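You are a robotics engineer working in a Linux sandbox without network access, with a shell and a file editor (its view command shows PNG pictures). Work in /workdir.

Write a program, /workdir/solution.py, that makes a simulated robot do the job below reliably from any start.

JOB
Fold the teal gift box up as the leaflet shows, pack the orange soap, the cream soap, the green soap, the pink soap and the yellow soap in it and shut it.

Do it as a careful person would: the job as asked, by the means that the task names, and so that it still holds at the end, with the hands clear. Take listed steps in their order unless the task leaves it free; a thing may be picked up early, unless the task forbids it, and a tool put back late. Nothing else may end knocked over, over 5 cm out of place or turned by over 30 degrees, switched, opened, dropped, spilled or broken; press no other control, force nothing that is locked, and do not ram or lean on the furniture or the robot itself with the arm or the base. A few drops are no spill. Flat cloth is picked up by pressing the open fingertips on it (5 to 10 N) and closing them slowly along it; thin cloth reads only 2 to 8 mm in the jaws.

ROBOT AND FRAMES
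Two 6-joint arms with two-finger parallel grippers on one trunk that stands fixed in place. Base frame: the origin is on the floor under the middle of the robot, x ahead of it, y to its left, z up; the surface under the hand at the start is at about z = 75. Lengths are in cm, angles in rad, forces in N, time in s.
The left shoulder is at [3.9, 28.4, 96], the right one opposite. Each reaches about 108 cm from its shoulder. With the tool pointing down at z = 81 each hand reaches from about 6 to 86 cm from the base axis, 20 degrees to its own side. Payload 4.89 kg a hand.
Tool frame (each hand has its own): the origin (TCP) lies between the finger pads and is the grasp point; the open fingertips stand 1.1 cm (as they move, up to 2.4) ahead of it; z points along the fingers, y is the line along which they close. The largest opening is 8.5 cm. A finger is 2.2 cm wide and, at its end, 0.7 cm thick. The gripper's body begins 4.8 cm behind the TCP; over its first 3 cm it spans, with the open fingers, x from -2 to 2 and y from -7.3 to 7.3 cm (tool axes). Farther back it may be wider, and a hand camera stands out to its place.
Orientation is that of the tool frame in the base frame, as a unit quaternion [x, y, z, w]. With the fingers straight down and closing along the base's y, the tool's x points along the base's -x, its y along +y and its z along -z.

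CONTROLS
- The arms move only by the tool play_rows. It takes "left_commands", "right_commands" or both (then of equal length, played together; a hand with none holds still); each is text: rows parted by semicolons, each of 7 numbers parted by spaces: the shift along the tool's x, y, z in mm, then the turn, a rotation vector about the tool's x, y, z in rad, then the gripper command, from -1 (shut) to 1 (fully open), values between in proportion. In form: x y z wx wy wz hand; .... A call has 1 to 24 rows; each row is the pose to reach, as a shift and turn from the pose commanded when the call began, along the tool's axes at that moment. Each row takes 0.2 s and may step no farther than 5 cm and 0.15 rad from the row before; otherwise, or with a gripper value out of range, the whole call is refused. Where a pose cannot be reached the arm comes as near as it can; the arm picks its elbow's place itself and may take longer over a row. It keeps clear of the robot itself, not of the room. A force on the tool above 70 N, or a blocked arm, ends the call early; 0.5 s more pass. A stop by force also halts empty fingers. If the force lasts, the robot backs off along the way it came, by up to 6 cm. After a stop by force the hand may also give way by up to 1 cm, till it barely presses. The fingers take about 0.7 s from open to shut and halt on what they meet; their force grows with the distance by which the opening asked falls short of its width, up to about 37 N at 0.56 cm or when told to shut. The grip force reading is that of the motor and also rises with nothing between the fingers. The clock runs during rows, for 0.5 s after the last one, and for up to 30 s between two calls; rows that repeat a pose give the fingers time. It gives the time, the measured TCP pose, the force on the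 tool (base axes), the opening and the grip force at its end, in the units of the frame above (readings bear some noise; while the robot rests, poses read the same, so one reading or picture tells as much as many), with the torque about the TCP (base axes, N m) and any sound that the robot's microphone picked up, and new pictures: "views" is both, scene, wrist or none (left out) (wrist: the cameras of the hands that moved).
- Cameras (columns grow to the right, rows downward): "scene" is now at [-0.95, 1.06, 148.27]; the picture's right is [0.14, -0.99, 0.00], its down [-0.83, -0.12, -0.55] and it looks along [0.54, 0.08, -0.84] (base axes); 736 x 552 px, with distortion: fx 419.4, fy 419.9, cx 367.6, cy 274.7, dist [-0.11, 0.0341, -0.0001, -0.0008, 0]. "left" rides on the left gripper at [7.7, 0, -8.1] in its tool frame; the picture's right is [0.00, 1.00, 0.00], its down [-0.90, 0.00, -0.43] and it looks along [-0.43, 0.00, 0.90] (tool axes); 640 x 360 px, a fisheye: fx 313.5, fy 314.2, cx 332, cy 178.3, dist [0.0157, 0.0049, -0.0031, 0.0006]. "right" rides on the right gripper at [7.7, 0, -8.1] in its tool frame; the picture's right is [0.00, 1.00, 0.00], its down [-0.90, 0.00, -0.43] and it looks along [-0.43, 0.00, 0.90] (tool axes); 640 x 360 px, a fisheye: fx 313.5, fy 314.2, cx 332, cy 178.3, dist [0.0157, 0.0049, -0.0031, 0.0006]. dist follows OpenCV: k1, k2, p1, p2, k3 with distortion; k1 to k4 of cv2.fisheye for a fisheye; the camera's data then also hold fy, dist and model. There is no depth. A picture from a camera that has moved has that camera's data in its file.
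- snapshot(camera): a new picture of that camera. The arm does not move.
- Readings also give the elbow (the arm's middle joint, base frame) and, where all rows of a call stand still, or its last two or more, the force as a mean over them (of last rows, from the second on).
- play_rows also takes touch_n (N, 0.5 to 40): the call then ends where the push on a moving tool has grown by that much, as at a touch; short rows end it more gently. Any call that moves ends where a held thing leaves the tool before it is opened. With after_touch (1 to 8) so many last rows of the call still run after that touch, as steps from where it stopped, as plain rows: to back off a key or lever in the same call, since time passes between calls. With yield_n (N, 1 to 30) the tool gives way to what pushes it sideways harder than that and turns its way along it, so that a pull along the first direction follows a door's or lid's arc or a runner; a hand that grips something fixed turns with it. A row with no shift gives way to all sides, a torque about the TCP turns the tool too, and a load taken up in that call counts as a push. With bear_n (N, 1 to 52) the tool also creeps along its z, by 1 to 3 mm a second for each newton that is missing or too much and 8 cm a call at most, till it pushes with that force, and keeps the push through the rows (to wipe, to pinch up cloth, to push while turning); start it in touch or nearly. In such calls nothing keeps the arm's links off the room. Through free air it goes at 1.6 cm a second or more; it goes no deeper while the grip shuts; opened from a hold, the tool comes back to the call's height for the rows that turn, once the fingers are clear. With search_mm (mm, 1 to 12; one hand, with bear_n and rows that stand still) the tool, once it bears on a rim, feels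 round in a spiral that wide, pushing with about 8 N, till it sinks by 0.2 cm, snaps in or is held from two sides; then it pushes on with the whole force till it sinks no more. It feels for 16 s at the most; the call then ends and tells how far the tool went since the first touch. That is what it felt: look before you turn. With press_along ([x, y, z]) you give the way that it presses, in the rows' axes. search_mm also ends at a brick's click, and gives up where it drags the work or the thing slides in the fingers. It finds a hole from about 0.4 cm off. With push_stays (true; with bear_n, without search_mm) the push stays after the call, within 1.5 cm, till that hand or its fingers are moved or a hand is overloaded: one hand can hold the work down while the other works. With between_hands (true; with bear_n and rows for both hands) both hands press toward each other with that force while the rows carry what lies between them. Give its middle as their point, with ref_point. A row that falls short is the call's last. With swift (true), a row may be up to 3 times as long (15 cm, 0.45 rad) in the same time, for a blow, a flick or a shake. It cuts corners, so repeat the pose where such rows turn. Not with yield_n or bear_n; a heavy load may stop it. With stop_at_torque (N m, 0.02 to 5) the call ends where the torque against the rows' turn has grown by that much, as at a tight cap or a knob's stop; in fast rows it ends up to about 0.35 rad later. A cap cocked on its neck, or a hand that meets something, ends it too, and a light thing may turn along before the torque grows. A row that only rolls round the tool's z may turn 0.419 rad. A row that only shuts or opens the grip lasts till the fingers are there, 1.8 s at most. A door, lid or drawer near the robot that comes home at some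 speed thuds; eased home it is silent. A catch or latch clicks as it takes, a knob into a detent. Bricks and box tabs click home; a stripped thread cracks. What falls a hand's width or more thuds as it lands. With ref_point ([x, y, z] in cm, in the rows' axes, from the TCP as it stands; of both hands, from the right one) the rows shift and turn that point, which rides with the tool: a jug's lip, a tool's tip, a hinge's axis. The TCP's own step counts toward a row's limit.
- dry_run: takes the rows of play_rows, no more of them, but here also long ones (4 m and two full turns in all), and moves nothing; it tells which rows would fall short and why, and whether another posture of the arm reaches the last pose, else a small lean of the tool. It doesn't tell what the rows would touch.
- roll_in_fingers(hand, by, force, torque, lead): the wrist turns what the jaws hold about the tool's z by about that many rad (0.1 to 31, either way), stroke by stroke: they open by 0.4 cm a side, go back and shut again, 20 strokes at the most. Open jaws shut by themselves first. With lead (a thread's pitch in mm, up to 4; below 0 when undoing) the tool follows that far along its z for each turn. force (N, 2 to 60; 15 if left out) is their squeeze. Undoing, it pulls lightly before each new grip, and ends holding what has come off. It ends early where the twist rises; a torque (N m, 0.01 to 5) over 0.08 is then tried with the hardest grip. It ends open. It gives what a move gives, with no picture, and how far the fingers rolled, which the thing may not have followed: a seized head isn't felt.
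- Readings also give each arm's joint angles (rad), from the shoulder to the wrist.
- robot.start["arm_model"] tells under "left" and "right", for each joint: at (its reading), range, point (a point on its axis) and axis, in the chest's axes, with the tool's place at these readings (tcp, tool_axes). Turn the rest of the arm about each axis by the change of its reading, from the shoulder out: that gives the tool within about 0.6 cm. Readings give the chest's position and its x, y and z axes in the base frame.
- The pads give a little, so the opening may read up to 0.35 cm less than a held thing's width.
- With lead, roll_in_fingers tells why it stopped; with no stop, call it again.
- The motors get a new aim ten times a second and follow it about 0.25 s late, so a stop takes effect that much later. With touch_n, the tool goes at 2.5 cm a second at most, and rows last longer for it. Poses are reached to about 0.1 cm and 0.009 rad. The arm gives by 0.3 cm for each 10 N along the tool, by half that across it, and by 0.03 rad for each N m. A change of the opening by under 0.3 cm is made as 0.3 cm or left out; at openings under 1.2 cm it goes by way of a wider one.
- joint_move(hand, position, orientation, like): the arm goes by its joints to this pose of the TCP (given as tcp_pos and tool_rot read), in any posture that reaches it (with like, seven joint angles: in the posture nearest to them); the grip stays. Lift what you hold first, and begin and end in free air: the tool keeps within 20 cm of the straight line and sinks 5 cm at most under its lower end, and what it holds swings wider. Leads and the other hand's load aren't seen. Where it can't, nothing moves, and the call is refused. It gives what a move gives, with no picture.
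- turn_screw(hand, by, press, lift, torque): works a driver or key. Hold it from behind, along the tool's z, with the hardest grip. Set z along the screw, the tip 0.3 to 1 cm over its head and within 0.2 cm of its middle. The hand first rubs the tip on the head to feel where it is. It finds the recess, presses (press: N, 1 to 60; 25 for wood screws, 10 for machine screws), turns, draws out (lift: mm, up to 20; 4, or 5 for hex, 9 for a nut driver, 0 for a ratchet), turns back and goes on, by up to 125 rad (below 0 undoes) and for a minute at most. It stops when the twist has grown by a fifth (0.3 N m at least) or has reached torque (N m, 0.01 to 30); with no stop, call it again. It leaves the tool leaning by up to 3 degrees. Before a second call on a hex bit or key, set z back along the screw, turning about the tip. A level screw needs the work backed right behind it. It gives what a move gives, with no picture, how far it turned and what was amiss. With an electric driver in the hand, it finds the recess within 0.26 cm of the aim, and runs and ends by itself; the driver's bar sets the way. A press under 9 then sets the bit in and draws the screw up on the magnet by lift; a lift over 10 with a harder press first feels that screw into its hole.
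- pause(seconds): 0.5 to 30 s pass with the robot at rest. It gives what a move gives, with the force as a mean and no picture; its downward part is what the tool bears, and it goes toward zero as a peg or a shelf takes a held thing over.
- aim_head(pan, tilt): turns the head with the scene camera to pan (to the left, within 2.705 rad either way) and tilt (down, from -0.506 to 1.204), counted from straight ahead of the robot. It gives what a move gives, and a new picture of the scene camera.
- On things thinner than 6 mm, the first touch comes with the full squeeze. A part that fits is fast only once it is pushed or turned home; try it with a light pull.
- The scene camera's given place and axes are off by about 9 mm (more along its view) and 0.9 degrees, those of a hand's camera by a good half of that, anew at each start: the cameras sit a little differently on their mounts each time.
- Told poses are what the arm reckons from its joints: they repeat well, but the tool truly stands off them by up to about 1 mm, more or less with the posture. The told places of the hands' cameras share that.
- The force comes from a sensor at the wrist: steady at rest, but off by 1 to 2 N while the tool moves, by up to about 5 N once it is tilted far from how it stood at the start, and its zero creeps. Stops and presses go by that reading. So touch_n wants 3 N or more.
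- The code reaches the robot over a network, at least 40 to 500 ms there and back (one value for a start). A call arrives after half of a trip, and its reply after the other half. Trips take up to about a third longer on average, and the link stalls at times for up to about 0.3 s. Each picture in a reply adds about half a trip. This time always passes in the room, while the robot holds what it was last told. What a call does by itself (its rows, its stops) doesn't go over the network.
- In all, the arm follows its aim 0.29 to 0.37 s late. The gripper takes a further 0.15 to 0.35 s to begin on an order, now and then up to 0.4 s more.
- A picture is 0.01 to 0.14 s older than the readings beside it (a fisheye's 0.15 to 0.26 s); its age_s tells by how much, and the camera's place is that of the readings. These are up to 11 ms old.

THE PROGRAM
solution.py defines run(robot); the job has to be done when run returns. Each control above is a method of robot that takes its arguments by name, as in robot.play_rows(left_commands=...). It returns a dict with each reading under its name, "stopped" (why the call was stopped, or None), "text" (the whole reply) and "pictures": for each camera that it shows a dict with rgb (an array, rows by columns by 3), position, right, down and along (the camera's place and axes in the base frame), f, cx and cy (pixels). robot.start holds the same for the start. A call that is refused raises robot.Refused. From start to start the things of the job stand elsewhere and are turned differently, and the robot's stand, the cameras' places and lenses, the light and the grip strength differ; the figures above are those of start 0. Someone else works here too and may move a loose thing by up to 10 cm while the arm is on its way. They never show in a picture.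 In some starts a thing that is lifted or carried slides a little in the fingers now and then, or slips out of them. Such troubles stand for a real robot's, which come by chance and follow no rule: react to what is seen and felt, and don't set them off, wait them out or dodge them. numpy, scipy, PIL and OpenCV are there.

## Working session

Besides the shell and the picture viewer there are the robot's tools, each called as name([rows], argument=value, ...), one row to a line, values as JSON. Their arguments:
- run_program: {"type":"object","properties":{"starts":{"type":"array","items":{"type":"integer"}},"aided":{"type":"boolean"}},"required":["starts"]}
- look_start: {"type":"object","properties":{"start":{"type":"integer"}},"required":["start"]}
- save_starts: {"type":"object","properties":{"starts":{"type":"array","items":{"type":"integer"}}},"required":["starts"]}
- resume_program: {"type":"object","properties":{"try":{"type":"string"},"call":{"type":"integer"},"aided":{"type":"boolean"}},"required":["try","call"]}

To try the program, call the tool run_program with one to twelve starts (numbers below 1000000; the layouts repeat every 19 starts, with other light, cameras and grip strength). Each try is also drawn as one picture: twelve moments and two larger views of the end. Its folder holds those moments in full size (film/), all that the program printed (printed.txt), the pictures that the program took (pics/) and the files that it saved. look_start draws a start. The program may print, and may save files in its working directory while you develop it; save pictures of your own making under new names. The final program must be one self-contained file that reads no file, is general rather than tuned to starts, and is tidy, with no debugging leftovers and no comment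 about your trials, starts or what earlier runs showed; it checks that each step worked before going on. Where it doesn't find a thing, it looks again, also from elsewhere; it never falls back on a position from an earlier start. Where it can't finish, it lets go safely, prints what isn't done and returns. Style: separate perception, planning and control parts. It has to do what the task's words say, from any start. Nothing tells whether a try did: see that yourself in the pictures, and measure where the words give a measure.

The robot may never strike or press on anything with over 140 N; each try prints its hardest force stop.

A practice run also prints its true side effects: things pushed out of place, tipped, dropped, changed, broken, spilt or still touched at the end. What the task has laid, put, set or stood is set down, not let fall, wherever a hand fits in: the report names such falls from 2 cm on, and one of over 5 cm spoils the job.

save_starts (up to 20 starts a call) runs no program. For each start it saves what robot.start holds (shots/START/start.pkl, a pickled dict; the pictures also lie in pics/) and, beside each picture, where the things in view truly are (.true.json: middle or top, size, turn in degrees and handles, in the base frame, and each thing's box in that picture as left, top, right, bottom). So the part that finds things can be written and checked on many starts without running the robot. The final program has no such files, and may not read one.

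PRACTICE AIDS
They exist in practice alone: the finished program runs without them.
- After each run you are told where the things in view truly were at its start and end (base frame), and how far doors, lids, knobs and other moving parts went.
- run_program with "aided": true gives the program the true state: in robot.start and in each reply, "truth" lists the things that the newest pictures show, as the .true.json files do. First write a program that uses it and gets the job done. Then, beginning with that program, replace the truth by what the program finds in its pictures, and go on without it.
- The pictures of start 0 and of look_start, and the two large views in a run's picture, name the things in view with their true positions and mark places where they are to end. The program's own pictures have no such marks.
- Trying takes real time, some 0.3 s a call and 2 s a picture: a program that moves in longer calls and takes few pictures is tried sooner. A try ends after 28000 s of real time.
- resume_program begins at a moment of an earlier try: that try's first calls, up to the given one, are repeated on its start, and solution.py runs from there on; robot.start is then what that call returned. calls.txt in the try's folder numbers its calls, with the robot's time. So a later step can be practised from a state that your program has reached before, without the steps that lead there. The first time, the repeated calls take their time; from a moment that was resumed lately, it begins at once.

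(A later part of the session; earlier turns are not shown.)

```bash
cd /workdir; cat src/f_job.py
```

```text
# ======================================================================================================
# The job
# ======================================================================================================

BOTH = tuple(HANDS.values())


class Bench:
    """Skills for working on the box with two hands; poses are in the box frame."""
    STIFFNESS = 22.0

    def __init__(self, robot):
        self.hands, self.eyes = Hands(robot), Eyes(robot)
        self.table, self.soaps = None, {}
        self.held = {}
        self.scans = ()

    def go(self, side, poses, step=4.0, touch=None):
        self.hands.go(side, [self.eyes.place.pose(pose) for pose in poses], step, touch)

    def travel(self, side, pose, height=14.0):
        self.held.pop(side, None)
        self.hands.travel(side, self.eyes.place.pose(pose), self.eyes.place.z + height)

    def pose(self, side):
        p, R, gap = self.hands.aim[side]
        return Pose(self.eyes.place.local(p), self.eyes.place.R.T @ R, gap)

    def force(self, side):
        return self.hands.force(side) @ self.eyes.place.R

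    def angle(self, name):
        return self.eyes.angles[name]

    def assume(self, **angles):
        self.eyes.angles = {**self.eyes.angles, **{name.replace('_', ' '): a for name, a in angles.items()}}

    def unsettle(self, *scans):
        """Name the creases that are about to be worked, each with the range of angles that it may end in."""
        self.scans = scans

    def look(self, *sides, reach=1.0):
        """Update the box's place and the angles of the unsettled creases by the cameras of these hands."""
        self.eyes.look([HANDS[side] for side in sides], *self.scans, reach=reach)
        self.scans = ()

    # ---- getting to know the place ----

    def park(self, side):
        """Draw back from under whatever may hang over the table, rise, and wait out of the head camera's way."""
        aim, pose = self.hands.aim[side], tip_pose((48, -side * 48, TABLE_HEIGHT + 36), -U, gap=4.5)
        if aim.p[0] > pose.p[0] + 4:
            self.hands.travel(side, shifted(aim, U * (pose.p[0] - aim.p[0])), TABLE_HEIGHT + 22)
        self.hands.travel(side, pose, pose.p[2])

    def feel_table(self):
        """The table's height, from a touch on the middle of the blank."""
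        self.travel(-1, tip_pose((0, 4, 3), self.eyes.place.R.T @ -U), 30)
        if not self.hands.touches(-1, [self.eyes.place.pose(tip_pose((0, 4, -3), self.eyes.place.R.T @ -U))], 5):
            raise Failure('no table felt under the box')
        place = self.eyes.place
        self.eyes.place = Place(place.x, place.y, place.yaw, self.hands.aim[-1].p[2] - fingertip_lead(0) - CARD)

    def blank_views(self, side):
        middle, views = self.eyes.place.points((0, 4, 0)), []
        stations = ((-V * side, 7, 29), (-U, 8, 29), (-U, 8, 15), (V * side, 0, 15))
        for x, back, height in stations[::side]:
            pose = tip_pose(middle + x * back + Z * height, x, gap=8.0)
            self.hands.travel(side, pose, self.eyes.place.z + (30 if side > 0 and not views else 0))
            views.append(self.eyes.view(HANDS[side]))
        self.park(side)
        return views

    def survey(self):
        for side in HANDS:
            self.park(side)
        self.eyes.find_blank()
        self.feel_table()
        views = self.blank_views(-1) + self.blank_views(1) + [self.eyes.view('scene')]
        if not self.eyes.calibrate(views):
            raise Failure('the cameras do not agree on the box')
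        self.soaps = find_soaps(views[-1], self.eyes.place.z + BOARD_HEIGHT)
        if not self.soaps:
            raise Failure('no soap in sight')
        self.table = Table(views[-1], self.eyes.place, self.soaps.values(), self.hands.balls())

    # ---- moving the box ----

    @property
    def layout(self):
        return Layout(self.table, self.hands.arms, self.eyes.angles)

    def drag(self, goal):
        """Press on the flat blank and draw it along."""
        away = self.eyes.place.R.T @ -U
        self.travel(-1, holding(0, 5, away, 0, 14), 24)
        self.go(-1, [holding(0, 5, away, 0, 1.2)] * 2)
        self.press(-1, holding(0, 5, away, 0, CARD - 1.1), None)
        shift = goal.origin - self.eyes.place.origin
        self.hands.go(-1, [shifted(self.hands.aim[-1], shift * 1.05 + unit(shift) * 0.5)] * 2, 0.6)
        self.eyes.place = goal
        self.hands.go(-1, [shifted(self.hands.aim[-1], Z * 2.5)], 0.6)
        self.travel(-1, tip_pose((0, 0, 18), away, gap=6.0))
        self.look(-1, reach=3.0)

    def make_room(self, *stages):
        """Slide the box, if need be, to where the hands have room for the first of the stages."""
        for _ in range(3):
            goal = self.layout.best_place(stages, self.eyes.place)
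            if self.eyes.place.apart(goal) < 0.3:
                return
            walls = [s for s in HANDS if self.angle(HANDS[s] + ' side') > 60]
            self.slide(self.layout.carrier(walls, self.eyes.place, goal), goal)

    def slide(self, side, goal):
        """Grip a side wall and move the box by it."""
        self.clear_hand(-side)
        self.travel(side, on_side_wall(side, 11, 4.0))
        self.look(side)
        way = self.layout.way(self.eyes.place, goal, side)
        grip = on_side_wall(side, 2.0, 0.0)
        self.go(side, [grip._replace(gap=4.0)], 1.5)
        self.go(side, [grip])
        if self.hands.measured(side).gap < 0.08:
            raise Failure('missed the side wall')
        self.hands.go(side, [place.pose(grip) for place in way[1:] + way[-1:]], 1.5)
        self.eyes.place = goal
        self.go(side, [grip._replace(gap=2.5)])
        self.travel(side, on_side_wall(side, 13, 2.5))
        self.look(side, reach=2.0)

    def clear_hand(self, side):
        """Let go and wait on the hand's own side, above everything that the box may sweep."""
        aim, place = self.hands.aim[side], self.eyes.place
        if side in self.held or np.linalg.norm((aim.p - place.origin)[:2]) < 24:
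            self.held.pop(side, None)
            pose = tip_pose((40, np.clip(place.y - side * 29, -32, 54), place.z + 28), -U, gap=4.5)
            self.hands.travel(side, pose, place.z + 24)

    # ---- working the card ----

    def hold(self, side, u, v, away, lean=20, push=(0, 0, 0)):
        """Press the card on the table with shut fingers, and take up the arm's sideways give."""
        if self.held.get(side) == (u, v):
            return
        self.travel(side, holding(u, v, away, lean, 12))
        self.go(side, [holding(u, v, away, lean, 1.2)] * 2)
        self.press(side, holding(u, v, away, lean, CARD - 1.4), push)
        self.held[side] = (u, v)

    def press(self, side, pose, push):
        self.hands.tare(side)
        self.go(side, [pose], 0.4)
        for _ in range(2):
            error = self.force(side) - Z * 33
            error[:2] = 0 if push is None else error[:2] - push[:2]
            error[2] *= abs(error[2]) > 5
            if np.linalg.norm(error) < 2.5:
                break
            pose = shifted(pose, np.clip(error / self.STIFFNESS, -0.6, 0.6))
            self.go(side, [pose] * 2)
        if self.force(side)[2] < 15:
            raise Failure('the holding hand does not press')

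    def lift_edge(self, side, crease, force=15, end=46):
        """Push the pad against the cut edge of a flat panel and swing it up, so that it stays ajar."""
        self.travel(side, crease.at_edge(0, 0.9, 9), 9)
        self.go(side, [crease.at_edge(0, 0.9, 1)] + [crease.at_edge(0, 0.9, 0.4)] * 2)
        self.hands.tare(side)
        self.go(side, [crease.at_edge(0, 0.9, -0.15)] * 2, 0.3)
        level = -0.15 + np.clip((self.force(side)[2] - 3) / 25, -0.12, 0.4)
        depth = force / self.STIFFNESS
        self.go(side, [crease.at_edge(0, away, level) for away in (0.9, 0, -depth, -depth)], 0.3)
        for _ in range(3):
            push = self.force(side) @ crease.out
            if abs(push - force - 1) < 3 or depth > 1.8:
                break
            depth += np.clip((force - push) / 20, -0.3, 0.5)
            self.go(side, [crease.at_edge(0, -depth, level)] * 2)
        step = math.degrees(0.3 / crease.length)
        self.go(side, [crease.at_edge(a, -depth, level) for a in (*np.arange(step, end, step), *np.linspace(end, end / 2, 4))]
                + [crease.at_edge(end / 2, 1.2, level)])

    def fold(self, side, scans, crease, rest, over, dwell, least):
        """Fold a panel beyond where it is to stay, as the card springs back, till it stays at `least`."""
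        name = scans[0][0]
        for _ in range(3):
            if self.angle(name) >= least:
                return
            self.unsettle(*scans)
            if self.angle(name) < 14:
                self.lift_edge(side, crease)
            else:
                self.travel(side, shifted(crease.wedge()[0], Z * 7), 9)
            self.go(side, crease.wedge(), 0.7)
            self.go(side, crease.arc(20, over), 1.0)
            self.hands.wait(dwell)
            self.go(side, crease.arc(over, min(70, least - 5)))
            self.travel(side, rest)
            self.look(side)
            if self.angle(name) > 25:
                over = min(165, over + 1.2 * (least + 4 - self.angle(name)))
        if self.angle(name) < least - 8:
            raise Failure(f'the {name} does not stay folded')

    def stand_on_wall(self, side):
        self.go(side, [on_front_wall(side, -7.9, 5.8)] * 2, 1.5)
        self.hands.tare(side)
        self.go(side, [on_front_wall(side, -7.9, 4.85)] * 2, 0.4)
        if self.force(side)[2] < 2:
            self.go(side, [on_front_wall(side, -7.9, 4.6)] * 2)
        if self.force(side)[2] < 2:
            raise Failure('the front wall is not felt')

    # ---- after a mishap ----

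    def withdraw(self):
        """Let go of the card and lift the hands off it, the holding hand last."""
        for side in sorted(HANDS, key=lambda s: s in self.held):
            with suppress(Failure):
                aim = self.hands.aim[side]
                aim = aim._replace(gap=aim.gap if side in self.held else max(aim.gap, 2.0))
                self.hands.go(side, [aim] * 3 + [shifted(aim, -4 * aim.R[:, 2])], 1.0)
            with suppress(Failure):
                self.hands.rise(side, TABLE_HEIGHT + 28)
        self.held = {}

    def persist(self, step, *args):
        """Do a step; where it fails, step back, look at the box afresh and try again."""
        for tries_left in (2, 1, 0):
            try:
                if tries_left < 2 and self.table:
                    for side in HANDS:
                        self.travel(side, resting(side, -2, 24), 28)
                    self.look(-1, 1, reach=3.0)
                return step(*args)
            except Failure as failure:
                self.withdraw()
                if not tries_left:
                    raise
                print('Trying again:', failure)


class Folder(Bench):
    """The leaflet's steps."""

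    def hold_floor(self, side):
        """One hand holds the floor down; the other waits beside the box and looks."""
        self.travel(-side, resting(-side))
        self.hold(side, side * 3, 0, side * U, push=side * 5 * U)
        self.look(-side)

    def fold_sides(self):
        while flat := [s for s in HANDS if self.angle(HANDS[s] + ' side') < 70]:
            side = flat[0]
            if len(flat) == 1:
                self.make_room(side_stage(side), ear_stage(side), ear_stage(-side), FRONT_STAGE)
            else:
                side = self.shift_blank()
            self.fold_side(side)

    def shift_blank(self):
        """Bring the flat blank to where one of its sides can be folded; gives that side."""
        for _ in range(4):
            side, goal = self.layout.first_fold(self.eyes.place)
            if self.eyes.place.apart(goal) < 0.3:
                break
            self.drag(goal)
        return side

    def fold_side(self, side):
        name = HANDS[side]
        self.hold_floor(-side)
        self.fold(side, [(name + ' side', 0, 115), (name + ' front ear', name + ' back ear', -44, -1)],
                  SIDES[side], resting(side), 154, 14, 80)

    def fold_ears(self):
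        for side in sorted(HANDS, key=lambda s: s in self.held):
            ears = [(end, HANDS[side] + name, *rest) for end, name, *rest in (
                (-1, ' front ear', 155, 3, 71), (1, ' back ear', 157, 14, 86))]
            if any(self.angle(name) < least for _, name, _, _, least in ears):
                self.make_room(ear_stage(side), ear_stage(-side), FRONT_STAGE)
                self.hold_floor(-side)
                for ear in ears:
                    self.fold_ear(side, *ear)

    def fold_ear(self, side, end, name, over, dwell, least):
        for _ in range(3):
            if self.angle(name) >= least:
                return
            start = self.angle(name) - 32
            self.unsettle((name, -44, 125))
            self.travel(side, shifted(at_ear(side, end, start), Z * 7), 10)
            self.go(side, [at_ear(side, end, start)], 2.0)
            self.go(side, [at_ear(side, end, a) for a in np.arange(over, start, -11)[::-1]])
            self.hands.wait(dwell)
            self.go(side, [at_ear(side, end, a) for a in np.linspace(over, over - 80, 6)])
            self.travel(side, tip_pose((side * 9, end * 7, 12), side * U, gap=4.5), 10)
            self.look(side)
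            over, dwell = min(165, over + 3), min(20, dwell * 3)
        if self.angle(name) < least - 8:
            raise Failure(f'the {name} does not stay folded')

    def roll_front(self):
        """Raise the front wall, roll the inner wall over the ears and lock it in the floor."""
        self.make_room(FRONT_STAGE)
        rest = tip_pose((5, -11, 14), U, gap=4.5)
        self.travel(1, rest)
        self.hold(-1, -3, 3, V - U, push=6 * V)
        self.look(1)
        self.unsettle(('front wall', 0, 100), ('wall top', 'inner wall', 0, 95))
        if self.angle('wall top') + self.angle('inner wall') > 70:
            path = catching_front(self.angle('front wall'))
            self.travel(1, path[0])
            self.go(1, path, 1.5)
        else:
            self.raise_front()
            self.go(1, rolling_front())
        self.go(1, drawing_down())
        self.hands.heard = ''
        self.go(1, pinching_front())
        self.lock_front()
        self.travel(1, rest)
        self.travel(-1, resting(-1, -2))
        self.assume(wall_top=83.0, inner_wall=97.0)
        self.unsettle(('front wall', 30, 100))
        self.look(1)
        if self.angle('front wall') < 72 or 'click' not in self.hands.heard:
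            self.unsettle(('front wall', 0, 100), ('wall top', 'inner wall', 0, 95))
            raise Failure('the front wall is not locked')
        self.eyes.lock(LOCKED_FRONT)

    def raise_front(self):
        if self.angle('front wall') < 20:
            self.lift_edge(1, INNER_WALL, 14, 60)
            self.go(1, FRONT.wedge(0.5), 0.7)
            self.go(1, FRONT.arc(10, 85, 8.3), 1.2)
< truncated lines 340-389 >
... * U, 20, 7)], 1.0)
        self.travel(side, resting(side, 14))
        self.travel(-side, resting(-side, 8))
        self.look(side)

    def open_flap(self, side):
        """Bend the flap up a little, so that a finger fits under it."""
        if self.angle('flap') < 15:
            self.lift_edge(side, FLAPS[side], 15, 56)
        else:
            self.travel(side, shifted(FLAPS[side].wedge()[0], Z * 10), 12)

    def hold_lid(self, side, u, v, away, lean, push):
        """Press the lid flat; the tray may then tip up a little by the back wall's spring."""
        self.hold(side, u, v, away, lean, push)
        self.assume(lid=0.0, floor=0.1, back_wall=0.1)
        self.unsettle(('floor', 'back wall', 0.1, 30))
        self.look(-side)

    def release_lid(self, side, v):
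        self.unsettle(('back wall', 0.1, 45))
        self.assume(floor=0.0, lid=0.1)
        self.hands.go(side, [shifted(self.hands.aim[side], Z * 7)], 1.0)
        self.travel(side, resting(side, v))
        self.look(side)

    def fold_wings(self):
        for side in HANDS:
            name = HANDS[side] + ' wing'
            if self.angle(name) < 34:
                self.make_room(wing_stage(side), wing_stage(1), back_stage(self.lid_worker()))
                self.travel(side, resting(side, 20))
                self.hold_lid(-side, -side * 3, 22, -side * U, 20, -side * 5 * U)
                self.fold(side, [(name, 0, 100)], WINGS[side], resting(side, 20), 100, 0.5, 42)
                self.release_lid(-side, 14)

    def fold_flap(self):
        side = self.lid_worker()
        self.make_room(back_stage(side))
        rest = tip_pose((side * 7, 28, 15), side * U, gap=4.5)
        self.travel(side, rest)
        self.hold_lid(-side, -side * 2, 19, -side * U - V, 25, -6 * V)
        self.fold(side, [('flap', 0, 115)], FLAPS[side], rest, 150, 6, 71)
        self.release_lid(-side, 4)

    def stand_lid(self):
        """Raise the back wall again and break the crease of the lid."""
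        side = self.lid_worker()
        self.travel(-side, on_front_wall(-side, -7.9, 10))
        self.look(-side)
        self.stand_on_wall(-side)
        self.unsettle(('back wall', 10, 75), ('lid', 0.1, 45))
        path = tilting_lid(side, max(3.0, self.angle('back wall') - 4), 112)
        self.travel(side, shifted(path[0], V * 2.5), 18)
        self.go(side, path + path[-1:] * 8, 1.5)
        self.go(side, tilting_lid(side, 34, 112)[::-1], 2.0)
        self.go(side, [shifted(self.pose(side), V * 2 + Z * 10)])
        self.travel(side, resting(side, 6, 24), 26)
        self.travel(-side, resting(-side, -2, 18))
        self.look(side, -side)
        if self.angle('back wall') < 28:
            raise Failure('the back wall does not stay up')


class Packer(Bench):
    """Takes the soaps to the box with the right hand."""
    CARRY = 6.4

    def __init__(self, robot):
        super().__init__(robot)
        self.packed = {}

    def in_box(self, soap):
        u, v, _ = self.eyes.place.local(soap.place.origin)
        return abs(u) < 12 and abs(v) < 10

    def blocks(self, colour):
        """What the fingers have to keep clear of."""
        place = self.eyes.place
        walls = [(Place(*place.points((*middle, 0))[:2], place.yaw, place.z), size) for middle, size in TRAY_WALLS]
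        return walls + [(soap.place, soap.size) for other, soap in self.soaps.items() if other != colour]

    def cross(self, goal, height):
        """Travel round the raised lid."""
        place, now = self.eyes.place, self.hands.aim[1]
        start, end = place.local(now.p), place.local(goal.p)
        if (start[0] < 19) != (end[0] < 19) and max(start[1], end[1]) > 0:
            via = place.points((21, min(start[1], end[1], 0), max(height, min(start[2], end[2]))))
            self.hands.travel(1, Pose(via, (goal if end[0] < 19 else now).R, goal.gap), via[2])
        self.hands.travel(1, goal, place.z + height)

    def sight(self, colour, camera='right'):
        """The soap in a new picture, or None; other soaps that are seen to have moved are noted too."""
        def off(fit, other):
            return np.linalg.norm(fit.place.origin - self.soaps[other].place.origin) if other in self.soaps else 0.0

        view = self.eyes.view(camera)
        for other in [other for other in self.soaps if other != colour and other not in self.packed]:
            fits = find_soap(view, other, self.soaps[other].place.z, slack=0.1)
            if fits and fits[0].misfit < 0.12 and 2.5 < min(off(fit, other) for fit in fits) and off(fits[0], other) < 14:
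                self.soaps[other] = fits[0]
        fits = find_soap(view, colour, self.eyes.place.z + 0.5, STANCES, 0.3 if camera == 'right' else 0.05)
        fits = [fit for fit in fits if self.table.support(fit.place.origin) > -2 and off(fit, colour) < 45]
        return min(fits, key=lambda fit: fit.misfit + 0.008 * min(off(fit, colour), 20), default=None)

    def search(self, colour):
        """Look for a soap from higher up, and from elsewhere."""
        place = self.eyes.place
        board = np.median([soap.place.origin for soap in self.soaps.values()], axis=0)
        last = self.soaps[colour].place.origin if colour in self.soaps else board
        for point in (last, place.points((2, 0, 0)), place.points((22, 0, 0)), board):
            self.cross(tip_pose((point[0] - 3, point[1], place.z + 26), -U, gap=8.0), 26)
            if soap := self.sight(colour):
                return soap
        self.park(1)
        if soap := self.sight(colour, 'scene'):
            return soap
        raise Failure(f'the {colour} soap is not in sight')

    def approach(self, colour):
        """Bring the open hand over the soap, till two looks agree on where it lies.  Gives the grip and its spot."""
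        soap = self.soaps.get(colour) or self.search(colour)
        free = [spot for spot in SPOTS if spot not in self.packed.values()]
        for looks in range(8):
            self.soaps[colour] = soap
            grip, spot = choose_grip(soap, free, self.blocks(colour), self.hands.arms[1], self.table)
            self.cross(grip.pose(6.0 if self.in_box(soap) else 4.5, 1.6), 8 if looks else 11)
            seen = self.sight(colour)
            if seen and np.linalg.norm((seen.place.origin - soap.place.origin)[:2]) < 0.3 and (seen.size == soap.size).all():
                self.soaps[colour] = seen
                return Grip(seen, grip.heading + round((soap.place.yaw - seen.place.yaw) / 180) * 180), spot
            soap = seen or self.search(colour)
        raise Failure(f'the {colour} soap does not keep still')

    def pick(self, grip):
        wider = 1.6 if grip.room(self.blocks(None)) > 0 or not self.in_box(grip.soap) else 1.0
        self.hands.go(1, [grip.pose(grip.soap.size[2] - grip.depth + 0.8, wider)], 2.0)
        higher = 0.0
        if self.hands.touches(1, [grip.pose(0, wider)], 6):
            higher = self.hands.aim[1].p[2] - grip.pose(0, wider).p[2] + 0.4
            if higher > 1.2:
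                raise Failure('something is in the way of the fingers')
        self.hands.go(1, [grip.pose(higher, -0.4)])
        if abs(self.hands.measured(1).gap - grip.width + 0.05) > 0.25:
            self.hands.go(1, [grip.pose(higher, wider)])
            raise Failure('missed the soap')
        self.hands.go(1, [shifted(self.hands.aim[1], Z * (self.eyes.place.z + self.CARRY - grip.soap.place.z))], 1.5)

    def holds(self, grip):
        return self.hands.measured(1).gap > grip.width - 0.3

    def set_down(self, grip, by):
        """Lower the soap till it touches, within 1.5 cm of the given way down, and let go."""
        self.hands.go(1, [shifted(self.hands.aim[1], -Z * max(0, by - 1.5))], 1.5)
        self.hands.touches(1, [shifted(self.hands.aim[1], -Z * 2.5)], 3.5, 0.3)
        opened = shifted(self.hands.aim[1], Z * 0.1)._replace(gap=grip.width + 0.8)
        self.hands.go(1, [opened] * 6)
        self.hands.go(1, [shifted(opened, Z * 8)], 2.0)

    def put(self, colour, grip, spot):
        """Carry the soap to its spot, see how it sits in the fingers, and set it down there."""
        place = self.eyes.place
        pose = tip_pose((spot.x, spot.y, self.CARRY + grip.depth), -V, gap=grip.width)._replace(gap=grip.width - 0.4)
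        self.cross(place.pose(pose), self.CARRY)
        fits = find_soap(self.eyes.view('right'), colour, place.z + self.CARRY, slack=0.3)
        if not self.holds(grip):
            raise Failure(f'the {colour} soap slipped out')
        bottom = self.CARRY
        if fits:
            _, v, bottom = place.local(fits[0].place.origin)
            if abs(v - spot.y) > 0.3:
                self.go(1, [shifted(pose, V * np.clip(spot.y - v, -2.5, 2.5))], 1.0)
        self.set_down(grip, min(bottom, self.CARRY) - CARD)

    def lay_flat(self, colour, grip, home):
        """Set a soap that stood on a narrow face down at a slant, so that it lies back on its broad face."""
        pose = tip_pose(home + Z * (self.CARRY + grip.depth), -U, gap=grip.width)._replace(gap=grip.width - 0.4)
        self.cross(pose, self.CARRY)
        self.hands.go(1, [pose._replace(R=turn(V, 45) @ pose.R)])
        self.set_down(grip, self.CARRY - 1)
        self.soaps[colour] = Soap(Place(*home[:2], 0, home[2]), SOAP, 0.0)

    def pack(self, colour):
        """Pack one soap; one that slips or lands badly is taken up again."""
        home = self.soaps[colour].place.origin if colour in self.soaps else None
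        for _ in range(6):
            grip, spot = self.approach(colour)
            flat = grip.soap.size[2] == SOAP[2]
            if not flat:
                grip = min((Grip(grip.soap, h) for h in (90, -90)),
                           key=lambda g: abs(self.hands.arms[1].roll(*g.pose()[:2])))
            try:
                self.pick(grip)
                if not flat:
                    self.lay_flat(colour, grip, grip.soap.place.origin if home is None else home)
                    continue
                self.put(colour, grip, spot)
            except Failure as failure:
                print('Trying again:', failure)
                if self.holds(grip) and self.hands.aim[1].gap < grip.width:
                    self.set_down(grip, 0)
                self.hands.travel(1, shifted(self.hands.aim[1], Z * 8)._replace(gap=8.0), 0)
                self.soaps[colour] = self.sight(colour) or self.search(colour)
                continue
            if self.lies_in(colour, spot):
                self.packed[colour] = spot
                return
        raise Failure(f'the {colour} soap is not in the box')

    def lies_in(self, colour, spot):
        """Look whether the soap lies flat in its spot."""
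        place = self.eyes.place
        self.travel(1, tip_pose((spot.x / 2 + 2, -3, 14), -V, gap=7.5))
        self.look(1)
        self.soaps[colour] = Soap(Place(*place.points(spot.origin)[:2], place.yaw + spot.yaw, place.z + CARD), SOAP, 0.0)
        soap = self.soaps[colour] = self.sight(colour) or self.search(colour)
        u, v, z = self.eyes.place.local(soap.place.origin)
        return soap.size[2] == SOAP[2] and z < 1.2 and abs(u - spot.x) < 1.0 and abs(v - spot.y) < 1.1

    def pack_soaps(self):
        if not self.packed:
            self.make_room(SHUT_STAGE)
        self.clear_hand(-1)
        for colour in SOAP_COLOURS:
            if colour not in self.packed:
                self.pack(colour)


class Job(Folder, Packer):
    """Shuts the box, and strings the steps together."""

    def at_corners(self, steps):
        self.hands.follow({s: [self.eyes.place.pose(at_corner(s, *step)) for step in steps] for s in HANDS})

    def tuck_wings(self):
        """Raise the lid, squeeze its wings in and lower it till they stand within the sides."""
        start = min(55, self.angle('back wall') + self.angle('lid'))
        self.go(1, [tip_pose((21, 0, 18), -V, gap=4.5), tip_pose((20, 22, 17), -V, gap=4.5),
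                    at_corner(1, start, 0, 5, 1), at_corner(1, start, 0, 4)])
        self.go(1, [at_corner(1, a, 0) for a in np.linspace(start, 90, 9)], 2.0)
        self.go(-1, [BESIDE_LID, at_corner(-1, 90, 0, 3, 5), at_corner(-1, 90, 0, 2),
                     at_corner(-1, 90, 0)])
        self.at_corners([(a, 0) for a in range(93, 121, 3)])
        self.at_corners([(120 + fold / 25, fold) for fold in range(5, 96, 5)])
        self.at_corners([(a, 95) for a in np.linspace(126, 155, 14)])
        self.hands.wait(2)
        self.at_corners([(155, fold) for fold in range(90, -1, -5)])
        self.go(-1, [at_corner(-1, 155, 0, 1), at_corner(-1, 155, 0, 2, 4), tip_pose((-12, -12, 17), -V, gap=5),
                     on_front_wall(-1, -12, 12), on_front_wall(-1, -12, 12)], 3.0)

    def tuck_flap(self):
        """The left fingers guide the flap behind the front wall while the right hand presses the lid home."""
        self.go(-1, [on_front_wall(-1, -11, 6)])
        self.stand_on_wall(-1)
        self.go(1, [at_corner(1, a, 0) for a in np.linspace(157, 169, 12)])
        self.go(-1, [on_front_wall(-1, v, z) for v, z in ((-8.5, 5.6), (-10, 7), (-12, 12))], 1.0)
        self.go(1, [at_corner(1, a, 0) for a in np.linspace(171, 185, 14)])
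        self.hands.wait(14)
        self.go(1, [at_corner(1, 185, 0, 0, 2)], 0.5)

    def shut(self):
        self.travel(-1, resting(-1, -2, 20), 20)
        self.travel(1, resting(1, -2, 20), 20)
        self.unsettle(('back wall', 10, 75), ('lid', 0.1, 45))
        self.look(-1, 1)
        self.unsettle(('back wall', 10, 92), ('lid', 0.1, 96))
        self.tuck_wings()
        self.assume(back_wall=88.0, left_wing=88.0, right_wing=88.0)
        self.unsettle(('lid', 20, 90))
        self.look(-1)
        self.tuck_flap()
        self.travel(1, resting(1, -6, 16), 16)
        self.travel(-1, resting(-1, -10, 16), 16)
        self.assume(back_wall=90.0, flap=90.0)
        self.unsettle(('lid', 20, 96), ('left wing', 30, 92), ('right wing', 30, 92), ('flap', 30, 92))
        self.look(-1, 1)
        if self.angle('lid') + self.angle('back wall') < 175:
            raise Failure('the lid is not shut')

    def work(self):
        steps = [('find the box and the soaps', self.survey), ('fold the sides', self.fold_sides),
                 ('turn the ears in', self.fold_ears), ('lock the front wall', self.roll_front),
                 ('raise the back wall', self.raise_back), ('fold the wings', self.fold_wings),
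                 ('fold the flap', self.fold_flap), ('stand the lid up', self.stand_lid),
                 ('pack the soaps', self.pack_soaps), ('shut the lid', self.shut)]
        for done, (_, step) in enumerate(steps):
            try:
                self.persist(step)
            except Failure as failure:
                print(f'Stopped, as {failure}. Not done:', ', '.join(what for what, _ in steps[done:]))
                return
        print('The box is folded, packed and shut.')


def run(robot):
    Job(robot).work()
```

```bash
cd /workdir; cat src/d_planning.py
```

```text
# ======================================================================================================
# Planning: paths of the hands, all in the box frame
# ======================================================================================================

FINGER_WIDTH, FINGER_THICKNESS = 2.2, 0.7
WALL = 4.85


def fingertip_lead(gap):
    """How far the fingertips stand ahead of the TCP."""
    return math.sqrt(5.75 ** 2 - (3.7 - (8.5 - gap) / 2) ** 2) - 3.34


def tip_pose(tip, x, z=-Z, gap=0.0):
    """The middle between the fingertips is at `tip`; x and z are the tool's axes."""
    z = unit(z)
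    x = unit(x - np.dot(x, z) * z)
    return Pose(np.asarray(tip, float) - z * fingertip_lead(gap), np.column_stack([x, np.cross(z, x), z]), gap)


def pad_pose(tip, out, x, lean, gap):
    """The end of the pad on the side `out` is at `tip`, and the hand leans to that side."""
    pose = tip_pose(tip, x, -Z * cos(lean) - out * sin(lean), gap)
    return shifted(pose, -pose.R[:, 1] * np.sign(pose.R[:, 1] @ out) * gap / 2)


def shifted(pose, by):
    return pose._replace(p=pose.p + by)


def resting(side, v=0.0, height=14.0):
    """Beside the box and above it, with the camera looking along it."""
    return tip_pose((side * 14, v, height), -V, gap=4.5)


def holding(u, v, away, lean, height):
    """Shut fingers over a point of the card, leaning away from the work."""
    away = unit(away)
    return tip_pose((u, v, height + FINGER_WIDTH / 2 * sin(lean)), away, -Z * cos(lean) - away * sin(lean))


class Crease:
    """A crease of a panel that lies flat, worked with the outer pad of a half open hand."""

    def __init__(self, hinge, out, x, length):
        self.hinge, self.out, self.x, self.length = np.array([*hinge, HALF]), out, x, length

    def point(self, angle, radius):
        """On the panel's outer face."""
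        along, outer = self.out * cos(angle) + Z * sin(angle), self.out * sin(angle) - Z * cos(angle)
        return self.hinge + along * radius + outer * HALF

    def at_edge(self, angle, away, height):
        return pad_pose(self.point(angle, self.length + away) + Z * (height + 0.07), self.out, self.x, 6, 4.5)

    def at_face(self, angle, radius=None):
        radius = radius or self.length - 0.9
        return pad_pose(self.point(angle, radius), self.out, self.x, np.interp(angle, [90, 150], [25, 0]), 3.2)

    def wedge(self, height=0.4, depth=0.7):
        """The pad slips under the lifted edge."""
        return [pad_pose(self.hinge + self.out * (self.length + away) + Z * (z - HALF), self.out, self.x, 25, 3.2)
                for away, z in ((1.2, 1.2), (0.6, height), (-depth, height))]

    def arc(self, start, end, radius=None):
        return [self.at_face(a, radius) for a in np.linspace(start, end, max(2, round(abs(end - start) / 10) + 1))]


SIDES = {s: Crease((s * 10.65, 0), s * U, -V, 4.8) for s in HANDS}
WINGS = {s: Crease((s * 10.2, 22.3), s * U, -V, 3.85) for s in HANDS}
FLAPS = {s: Crease((s, 28.3), V, s * U, 3.9) for s in HANDS}
INNER_WALL = Crease((0, -13.25), -V, U, 4.9)
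FRONT = Crease((0, -8.15), -V, U, 10.0)
BACKS = {s: Crease((s, 8.15), V, s * U, 24.05) for s in HANDS}


def at_ear(side, end, angle):
    """Shut fingers against the outer face of an ear that is turned in by the angle."""
    along = end * V * cos(angle) - side * U * sin(angle)
    outer = end * V * sin(angle) + side * U * cos(angle)
    tip = np.array([side * 10.65, end * 7.85, np.interp(angle, [0, 110], [0.7, 2.2])]) + 4.0 * along
    tip += outer * (HALF + FINGER_WIDTH / 2 * abs(outer[0]) + 0.75 * abs(outer[1]))
    return tip_pose(tip, side * U, -Z - side * U * np.interp(angle, [0, 90], [0.14, 0]))


def on_side_wall(side, height, gap):
    return tip_pose((side * 10.65, 0, height), -V, gap=gap)


def knuckle(v, z, lean):
    """The inner corner of the shut fingertips is at v, z in front of the box."""
    return shifted(pad_pose((0, v, z), -V, U, lean, 0.0), 0.72 * (-V * cos(lean) - Z * sin(lean)))


def raising_front():
    return [knuckle(-8.3 - 7.6 * cos(a), HALF + 7.6 * sin(a), 25) for a in np.linspace(20, 88, 10)]


def rolling_front():
    """Push the inner wall over the ears, and open the hand astride the wall."""
    def over(angle, radius):
        return -8.0 + radius * sin(angle) - 0.3 * cos(angle), 5.0 + radius * cos(angle) + 0.3 * sin(angle)

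    path = [knuckle(*over(a, np.interp(a, [0, 50], [2.9, 4.0])), np.interp(a, [0, 75], [25, 11]))
            for a in np.linspace(10, 75, 8)]
    path += [path[-1]] * 3
    for gap in np.linspace(0.6, 4.8, 8):
        path += [pad_pose((0, *over(75, 3.5)), V, U, -11, gap)] * 2
    return path + [path[-1]] * 3


def catching_front(angle):
    """Raise a front wall that stands at the angle with its inner wall bent already, with the hand astride both."""
    def outside(angle, radius, lean, gap):
        return pad_pose(FRONT.point(angle, radius), -V, U, lean, gap)

    first = outside(angle - 5, 6.0, 25, 8.0)
    path = [shifted(first, Z * 9), first] + [outside(a, 4.1, 25, 8.0) for a in np.linspace(angle + 8, 90, 8)]
    return path + [outside(90, 4.1, 25, 4.5)] * 6 + [outside(90, 4.1, 11, 4.3)]


def drawing_down():
    """Astride the front wall, draw the inner wall down."""
    path = []
    for a in (90, 105, 120, 135, 150):
        v, z = -7.5 + 3.3 * sin(a) - HALF * cos(a), 4.95 + 3.3 * cos(a) + HALF * sin(a)
        gap = v + 8.3 + np.interp(a, [90, 135, 180], [0.4, 0, -0.3])
        path += [pad_pose((0, v, z), V, U, -np.interp(a, [90, 150], [11, 0]), gap)] * 6
    return path


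def astride_front(v, z, gap):
    return tip_pose((0, v, z), U, gap=gap)


def pinching_front():
    steps = ((-7.0, 1.4, 2.6), (-7.0, 0.6, 2.6), (-7.3, 0.6, 2.0), (-7.5, 0.7, 1.6), (-7.7, 0.9, 1.2),
             (-7.8, 1.1, 0.8), (-7.8, 1.1, 0.0))
    return [astride_front(*step) for step in steps for _ in range(6)]


def on_wall_top(height):
    return holding(-7.5, -7.6, -U, 20, height)


def behind(side, v, z, lean, deeper=0.0):
    """The side of the shut fingers faces the lid's outside, with their end at v, z."""
    along, across = -Z * cos(lean) - V * sin(lean), V * cos(lean) - Z * sin(lean)
    twist = 25 if side < 0 else 0
    tip = np.array([side * 3, v, z]) + across * (FINGER_WIDTH / 2 * cos(twist) + FINGER_THICKNESS * sin(twist))
    return tip_pose(tip + along * deeper, across * cos(twist) + side * U * sin(twist), along)


def behind_back(side, angle, radius, lean, deeper=0.0):
    return behind(side, *BACKS[side].point(angle, radius)[1:], lean, deeper)


def tilting_lid(side, start, end):
    """Raise the back wall by the lid, and bend the lid forward till it points at the angle `end`."""
    low = [behind_back(side, a, np.interp(a, [45, 85], [20.2, 16]), 20, np.interp(a, [3, 11, 45, 70], [0.6, 2.5, 2.5, 0]))
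           for a in np.linspace(start, 85, 16)]
    return low + [behind(side, 8.15 + 10 * cos(a) + HALF * sin(a), 5 + 10 * sin(a) - HALF * cos(a),
                         np.interp(a, [90, 130], [20, 15])) for a in np.linspace(95, end, 4)]


def on_front_wall(side, v, z):
    """Half open fingers that stand on the front wall: they hold the tray and guide the flap."""
    return tip_pose((side * 3, v, z), -V, -Z * cos(8) + V * sin(8), 5.0)


BESIDE_LID = tip_pose((-16, 11, 24), -V, gap=4.5)


def at_corner(side, tilt, fold, away=0.0, higher=0.0):
    """One finger behind the lid, which points at the angle `tilt`, the other behind the wing, turned by `fold`."""
    gap, reach = 4.5, 2.7
    wall = min(90, 47 + (tilt - 55) * 0.85)
    hinge = np.array([0, 8.15 + WALL * cos(wall), HALF + WALL * sin(wall)])
    along, inner = V * cos(tilt) + Z * sin(tilt), Z * cos(tilt) - V * sin(tilt)
    wing, wing_outer = side * U * cos(fold) + inner * sin(fold), side * U * sin(fold) - inner * cos(fold)
    on_wing = hinge + along * np.interp(tilt, [55, 90], [13.5, 12.5]) + side * U * 10.2 + wing * reach
    on_lid = on_wing - (inner * reach + along * np.interp(tilt, [90, 155], [0, 2.2])) * sin(fold)
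    on_lid = on_lid - side * U * math.sqrt(gap ** 2 - np.sum((on_lid - on_wing) ** 2))
    y = unit(on_wing - on_lid)
    z = -Z - side * U * 0.2 - V * np.interp(tilt, [55, 85, 110], [0.62, 0.3, 0.1])
    z = unit(z - (z @ y) * y)
    x = np.cross(y, z) * np.sign(np.cross(y, z) @ (side * U + V))

    def foremost(finger, direction):
        return max((finger * y * (gap / 2 + t) + x * k * FINGER_WIDTH / 2) @ direction
                   for t in (0, FINGER_THICKNESS) for k in (-1, 1))

    tip = (on_lid + on_wing) / 2 + x * FINGER_WIDTH / 2
    tip = tip + inner * (inner @ (on_lid - tip) - HALF - away - foremost(-1, inner))
    if fold > 30:
        tip = tip + side * U * (wing_outer @ (on_wing - tip) + HALF + foremost(1, -wing_outer)) / max(sin(fold), 0.7)
    return tip_pose(tip + Z * higher, -x, z, gap)


# ======================================================================================================
# Planning: taking and placing the soaps
# ======================================================================================================

# Where the soaps go in the box; the fingers always close along U there.
SPOTS = [Place(u, v, yaw, CARD) for u, v, yaw in (
    (-6.1, 3.4, -90), (0, 3.4, -90), (-3.9, -3.0, 0), (6.1, 3.4, -90), (3.9, -3.0, 0))]
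TRAY_WALLS = [((s * 10.65, 0), (1.5, 16.3)) for s in HANDS] + [((0, -7.8), (21.3, 2.0))]


class Grip:
    """A way to take a soap from above; `heading` is the direction of the tool's x in the soap's frame."""

    def __init__(self, soap, heading):
        self.soap, self.heading = soap, heading
        self.width = soap.size[1 if heading % 180 == 0 else 0]
        self.depth = max(0.5, soap.size[2] - 2.4)

    def pose(self, higher=0.0, wider=0.0):
        pose = tip_pose((0, 0, self.depth + higher), turn(Z, self.heading) @ U, gap=self.width + max(wider, 0))
        return self.soap.place.pose(pose)._replace(gap=self.width + wider)

    def room(self, blocks):
        """How far the half open fingertips stay from the blocks, each a place and a size."""
        tips = [(x, s * (self.width / 2 + y), 0) for x in (-1.1, 0, 1.1) for y in (0.8, 1.8) for s in (-1, 1)]
        tips = self.soap.place.points(np.array(tips) @ turn(Z, self.heading).T)
        return min((np.max(abs(place.local(tips)[:, :2]) - np.array(size[:2]) / 2, axis=1).min() for place, size in blocks),
                   default=np.inf)


def choose_grip(soap, spots, blocks, arm, table):
    """The grip with room for the fingers, the hand and the arm, and the first free spot that suits it."""
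    def merit(option):
        grip, rank = option
        pose = grip.pose(wider=1.6)
        above = min(table.clearance(centre) - radius for centre, radius in arm.balls(*pose)[2:] if radius > 2)
        return (min(grip.room(blocks), 0.6) + min(arm.leeway(pose.p, pose.R), 1) + 0.3 * min(above, 1)
                - 0.05 * rank - 0.001 * abs(arm.roll(pose.p, pose.R)))

    grip, rank = max(((Grip(soap, side - spot.yaw), rank) for rank, spot in enumerate(spots) for side in (-90, 90)),
                     key=merit)
    return grip, spots[rank]


# ======================================================================================================
# Planning: where the box has to lie for each stage, and how it gets there
# ======================================================================================================

# The poses that the hands take, the points that need the table under them, and poses that are taken together.
Stage = namedtuple('Stage', 'poses footing pairs', defaults=((),))

FOOTING = [(u, v, 0) for u in (-7, 7) for v in (-6, 6)]


def slide_stage(s):
    return Stage([(s, on_side_wall(s, 3.0, 2.0)), (s, on_side_wall(s, 11.0, 2.0))], FOOTING)


def side_stage(s):
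    poses = [(s, pose) for pose in (resting(s), SIDES[s].at_edge(0, 0.9, 0), *SIDES[s].wedge())]
    return Stage(poses + [(-s, holding(-3 * s, 0, -s * U, 20, 0))], [(s * 17, 0, 0), *FOOTING])


def ear_stage(s):
    poses = [(s, at_ear(s, end, angle)) for end in (-1, 1) for angle in (-40, 20, 60)]
    return Stage(poses + [(s, resting(s)), (-s, holding(-3 * s, 0, -s * U, 20, 0))], FOOTING)


def wing_stage(s):
    poses = [(s, pose) for pose in (resting(s, 22), WINGS[s].at_edge(0, 0.9, 0), *WINGS[s].wedge())]
    return Stage(poses + [(-s, holding(-3 * s, 22, -s * U, 20, 0))], [(s * 16, 22, 0), *FOOTING])


def back_stage(s):
    poses = [(s, pose) for pose in (FLAPS[s].at_edge(0, 0.9, 0), FLAPS[s].wedge()[0], BACKS[s].at_face(40, 22.8),
                                    behind(s, 31, 12, 20), *tilting_lid(s, 8, 112)[::6], holding(s * 3, 22, s * U, 20, 0))]
    poses += [(-s, pose) for pose in (holding(-1.5 * s, 1.5, (-s, -0.2, 0), 24, 0), holding(-2 * s, 19, -s * U - V, 25, 0),
                                      on_front_wall(-s, -7.9, 5), resting(-s, -2))]
    together = {s: tilting_lid(s, 8, 112)[0], -s: on_front_wall(-s, -7.9, 5)}
    return Stage(poses, [(3 * s, 34, 0), *FOOTING], [together])


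FRONT_STAGE = Stage([(1, INNER_WALL.at_edge(0, 0.9, 0)), (1, FRONT.wedge()[0]), (1, knuckle(-20, 4, 25)),
                     (-1, holding(-3, 3, V - U, 20, 0)), (-1, on_wall_top(4))], [(-1, -20, 0), (1, -20, 0)],
                    [{1: knuckle(-20, 4, 25), -1: holding(-3, 3, V - U, 20, 0)}])
SHUT_STAGE = Stage([(1, at_corner(1, 55, 0, 5, 1)), (-1, at_corner(-1, 90, 0, 3, 5)), (-1, at_corner(-1, 90, 0)),
                    (-1, BESIDE_LID),
                    *[(s, at_corner(s, 155, 95)) for s in HANDS], (-1, on_front_wall(-1, -12, 6)), (-1, resting(-1, -4)),
                    (1, tip_pose((16, 18, 0), -V, gap=4.5)), (1, tip_pose((11, -3, 0), -V, gap=4.5))],
                   [(u, -12, 0) for u in (-11, 11)])


class Arm:
    """The reach of one arm and the room that it takes up."""

    def __init__(self, model, chest):
        point, axis = np.array(model['point']), np.array(model['axis'])
        normal, tool_z = axis[1], np.array(model['tool_axes'])[2]

        def in_plane(v):
            return np.linalg.norm(v - normal * (v @ normal))

        wrist = point[6] + tool_z * ((point[5] - point[6]) @ tool_z)
        self.base = point[0] + chest
        self.upper, self.fore = in_plane(point[3] - point[1]), in_plane(point[4] - point[3])
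        self.link, self.hand = in_plane(wrist - point[4]), np.linalg.norm(model['tcp'] - wrist)
        self.offset = (wrist - point[0]) @ normal * np.sign(np.cross(wrist - point[0], normal)[2])

    def joints(self, p, R):
        """The wrist's middle, the joint before it and the normal of the arm's plane."""
        wrist = p - self.hand * R[..., 2]
        dx, dy = np.moveaxis((wrist - self.base)[..., :2], -1, 0)
        azimuth = np.arctan2(dy, dx) - np.arcsin(np.clip(self.offset / np.hypot(dx, dy), -1, 1))
        normal = np.stack([-np.sin(azimuth), np.cos(azimuth), np.zeros_like(azimuth)], axis=-1)
        return wrist, wrist - self.link * unit(np.cross(R[..., 2], normal)), normal

    def roll(self, p, R):
        wrist, joint, _ = self.joints(p, R)
        return np.degrees(np.arctan2(*[np.sum((joint - wrist) * R[..., k], axis=-1) for k in (1, 0)]))

    def leeway(self, p, R):
        """How far a pose is within the arm's limits, roughly in cm."""
        wrist, joint, _ = self.joints(p, R)
        stretch = np.sqrt(np.maximum(np.sum((joint - self.base) ** 2, axis=-1) - self.offset ** 2, 0))
        over_trunk = np.maximum(wrist[..., 2] - self.base[2] - 7, 0) / 2
        return np.min([self.upper + self.fore - 1 - stretch, (172 - abs(self.roll(p, R))) / 3,
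                       np.linalg.norm((wrist - self.base)[..., :2], axis=-1) - 27 + over_trunk,
                       wrist[..., 0] - self.base[0] - 9.5 + over_trunk], axis=0)

    def within(self, pose):
        """The pose, moved toward the middle of the arm's reach if it lies outside."""
        radial = (pose.p - self.base) * (1, 1, 0)
        inward = unit(radial) * np.sign(52 - np.linalg.norm(radial))
        options = (shifted(pose, inward * k) for k in np.arange(0, 15, 0.5))
        return next((option for option in options if self.leeway(option.p, option.R) > -0.5), pose)

    def balls(self, p, R, gap):
        """Centres and radii of balls that cover the hand and the wrist."""
        wrist, joint, normal = self.joints(p, R)
        parts = [((0, s * y, z), radius) for s in (-1, 1)
                 for y, z, radius in ((gap / 2, 1.3, 1.2), (gap / 2 + 0.8, -2.0, 1.5), (gap / 4 + 3.2, -6.0, 2.2))]
        parts += [((0, 0, -10), 4.5), ((7.7, 0, -9), 3.0), ((0, 0, -17), 5.0)]
        return [(p + R @ centre, radius) for centre, radius in parts] + [
            (wrist, 6.0), (joint, 6.0), (joint - self.offset * normal, 6.0)]

    def limbs(self, p, R):
        """Points along the upper arm and the forearm."""
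        _, joint, normal = self.joints(p, R)
        aside = self.offset * normal
        span = joint - aside - self.base
        length = np.minimum(np.linalg.norm(span, axis=-1, keepdims=True), self.upper + self.fore)
        along = (self.upper ** 2 - self.fore ** 2 + length ** 2) / (2 * length)
        elbow = unit(span) * along + np.cross(unit(span), normal) * np.sqrt(np.maximum(self.upper ** 2 - along ** 2, 0))
        return [self.base + point for k in np.linspace(0, 1, 9) for point in (aside + elbow * k, elbow + (span - elbow) * k)]

    def whole(self, pose):
        """Balls that cover the whole arm."""
        return self.balls(*pose) + [(centre, 7.0) for centre in (self.base, *self.limbs(pose.p, pose.R))]


class Layout:
    """Chooses places on the table for the box, folded by the given angles, and ways to slide it there."""
    XS, YS, YAWS = np.arange(24, 66, 1.5), np.arange(-15, 52, 1.5), np.arange(-180, 180, 5.0)
    AMPLE, ENOUGH = 3.0, 1.5

    def __init__(self, table, arms, angles):
        self.table, self.arms, self.angles = table, arms, angles
        self.outer = COARSE_RIM.cut | (COARSE_RIM.owner == 0)
        self.nodes = np.stack(np.meshgrid(self.XS, self.YS, self.YAWS, indexing='ij'), axis=-1).reshape(-1, 3)

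    def frames(self, nodes):
        R = Rotation.from_rotvec(np.radians(nodes[:, 2:]) * Z).as_matrix()
        return np.column_stack([nodes[:, :2], np.full(len(nodes), self.table.z)]), R

    def spread(self, nodes, points):
        origin, R = self.frames(nodes)
        return origin[:, None] + np.asarray(points, float) @ R.transpose(0, 2, 1)

    def card_margin(self, nodes):
        return self.table.clearance(self.spread(nodes, COARSE_RIM.folded(self.angles)[0][self.outer])).min(axis=1)

    def margin(self, nodes, stage):
        """The least room, in cm, that each of these places leaves for the stage."""
        origin, R = self.frames(nodes)
        margins = [self.card_margin(nodes) + 0.5, self.table.support(self.spread(nodes, stage.footing)).min(axis=1)]
        for side, pose in stage.poses:
            p, tool = origin + R @ pose.p, R @ pose.R
            margins.append(self.arms[side].leeway(p, tool))
            margins += [self.table.clearance(c) - radius for c, radius in self.arms[side].balls(p, tool, pose.gap)]
        for pair in stage.pairs:
            poses = {s: (origin + R @ pose.p, R @ pose.R) for s, pose in pair.items()}
            margins += [np.linalg.norm(a - b, axis=1) - 10.5 for s in HANDS
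                        for a in self.arms[s].limbs(*poses[s]) for b in self.arms[-s].joints(*poses[-s])[:2]]
        return np.min(margins, axis=0)

    def square(self):
        """The places at which the box faces the robot, more or less."""
        return self.nodes[abs(wrap(self.nodes[:, 2] + 90)) <= 20]

    def margin_at(self, place, stage):
        return self.margin(np.array([[place.x, place.y, place.yaw]]), stage)[0]

    def best_place(self, stages, now):
        """The place for the first of the stages, with an eye on the later ones; `now` if that will do."""
        nodes = self.square()
        margin = self.margin(nodes, stages[0])
        if self.margin_at(now, stages[0]) >= min(self.ENOUGH, margin.max() - 0.7) and abs(wrap(now.yaw + 90)) < 23:
            return now
        fair = margin >= min(self.ENOUGH + 0.7, margin.max())
        nodes, margin = nodes[fair], margin[fair]
        merit = np.minimum(margin, self.AMPLE) - 0.03 * abs(nodes[:, 2] + 90)
        merit -= 0.02 * np.hypot(nodes[:, 0] - now.x, nodes[:, 1] - now.y)
        still = np.ones(len(nodes), bool)
        for stage in stages[1:]:
            still &= self.margin(nodes, stage) > self.ENOUGH + 0.3
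            merit += 0.7 * still
        return Place(*nodes[np.argmax(merit)], now.z)

    def first_fold(self, now):
        """The side to fold first, and the nearest place for that which needs no turn of the flat blank."""
        shifts = np.array([(x, y, 0) for x in range(-14, 15) for y in range(-14, 15)], float)
        nodes, way = shifts + (now.x, now.y, now.yaw), np.linalg.norm(shifts, axis=1)
        passable = self.card_margin(nodes - shifts / 2) >= min(0.5, self.card_margin(nodes[way == 0])[0])
        merits = {s: np.minimum(self.margin(nodes, side_stage(s)), 1.0 + (way > 0)) - 0.06 * way - 1.4 * (way > 0)
                  - 100 * ~passable for s in HANDS}
        side = max(HANDS, key=lambda s: merits[s].max() + 0.01 * s)
        return side, Place(*nodes[np.argmax(merits[side])], now.z)

    def carrier(self, sides, start, goal):
        """Of the side walls that stand, the one at which a hand has most room to slide the box."""
        return max(sides, key=lambda s: min(self.margin_at(start, slide_stage(s)), self.margin_at(goal, slide_stage(s)),
                                            self.AMPLE) + 0.1 * s)

    def way(self, start, goal, side):
        """Places through which the box, gripped by a side wall, can slide from start to goal."""
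        shape = (len(self.XS), len(self.YS), len(self.YAWS))
        room = self.margin(self.nodes, slide_stage(side))
        toll = 1 + 4 * np.maximum(self.AMPLE - room, 0) ** 2 + 300 * np.maximum(0.5 - room, 0)
        index = np.arange(len(self.nodes)).reshape(shape)
        rows, columns, costs = [], [], []
        for step in np.array(list(np.ndindex(3, 3, 3)))[14:] - 1:
            other = np.roll(index, -step, axis=(0, 1, 2)).ravel()
            near = np.hypot(*(self.nodes[other, :2] - self.nodes[:, :2]).T) < 3
            rows.append(index.ravel()[near])
            columns.append(other[near])
            costs.append(np.linalg.norm(step) * (toll + toll[other])[near])
        graph = sparse.csr_matrix((np.concatenate(costs), (np.concatenate(rows), np.concatenate(columns))),
                                  shape=(index.size, index.size))
        first, last = (np.argmin(np.hypot(*(self.nodes[:, :2] - (p.x, p.y)).T) + abs(wrap(self.nodes[:, 2] - p.yaw)))
                       for p in (start, goal))
        _, previous = dijkstra(graph, directed=False, indices=last, return_predecessors=True)
        chain = [first]
        while chain[-1] != last:
            chain.append(previous[chain[-1]])
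        path = np.vstack([(start.x, start.y, start.yaw), self.nodes[chain[1:-1]], (goal.x, goal.y, goal.yaw)])
        path[:, 2] = np.degrees(np.unwrap(np.radians(path[:, 2])))
        path[1:-1] = (path[:-2] + path[1:-1] + path[2:]) / 3
        return [Place(*node, start.z) for node in path]
```

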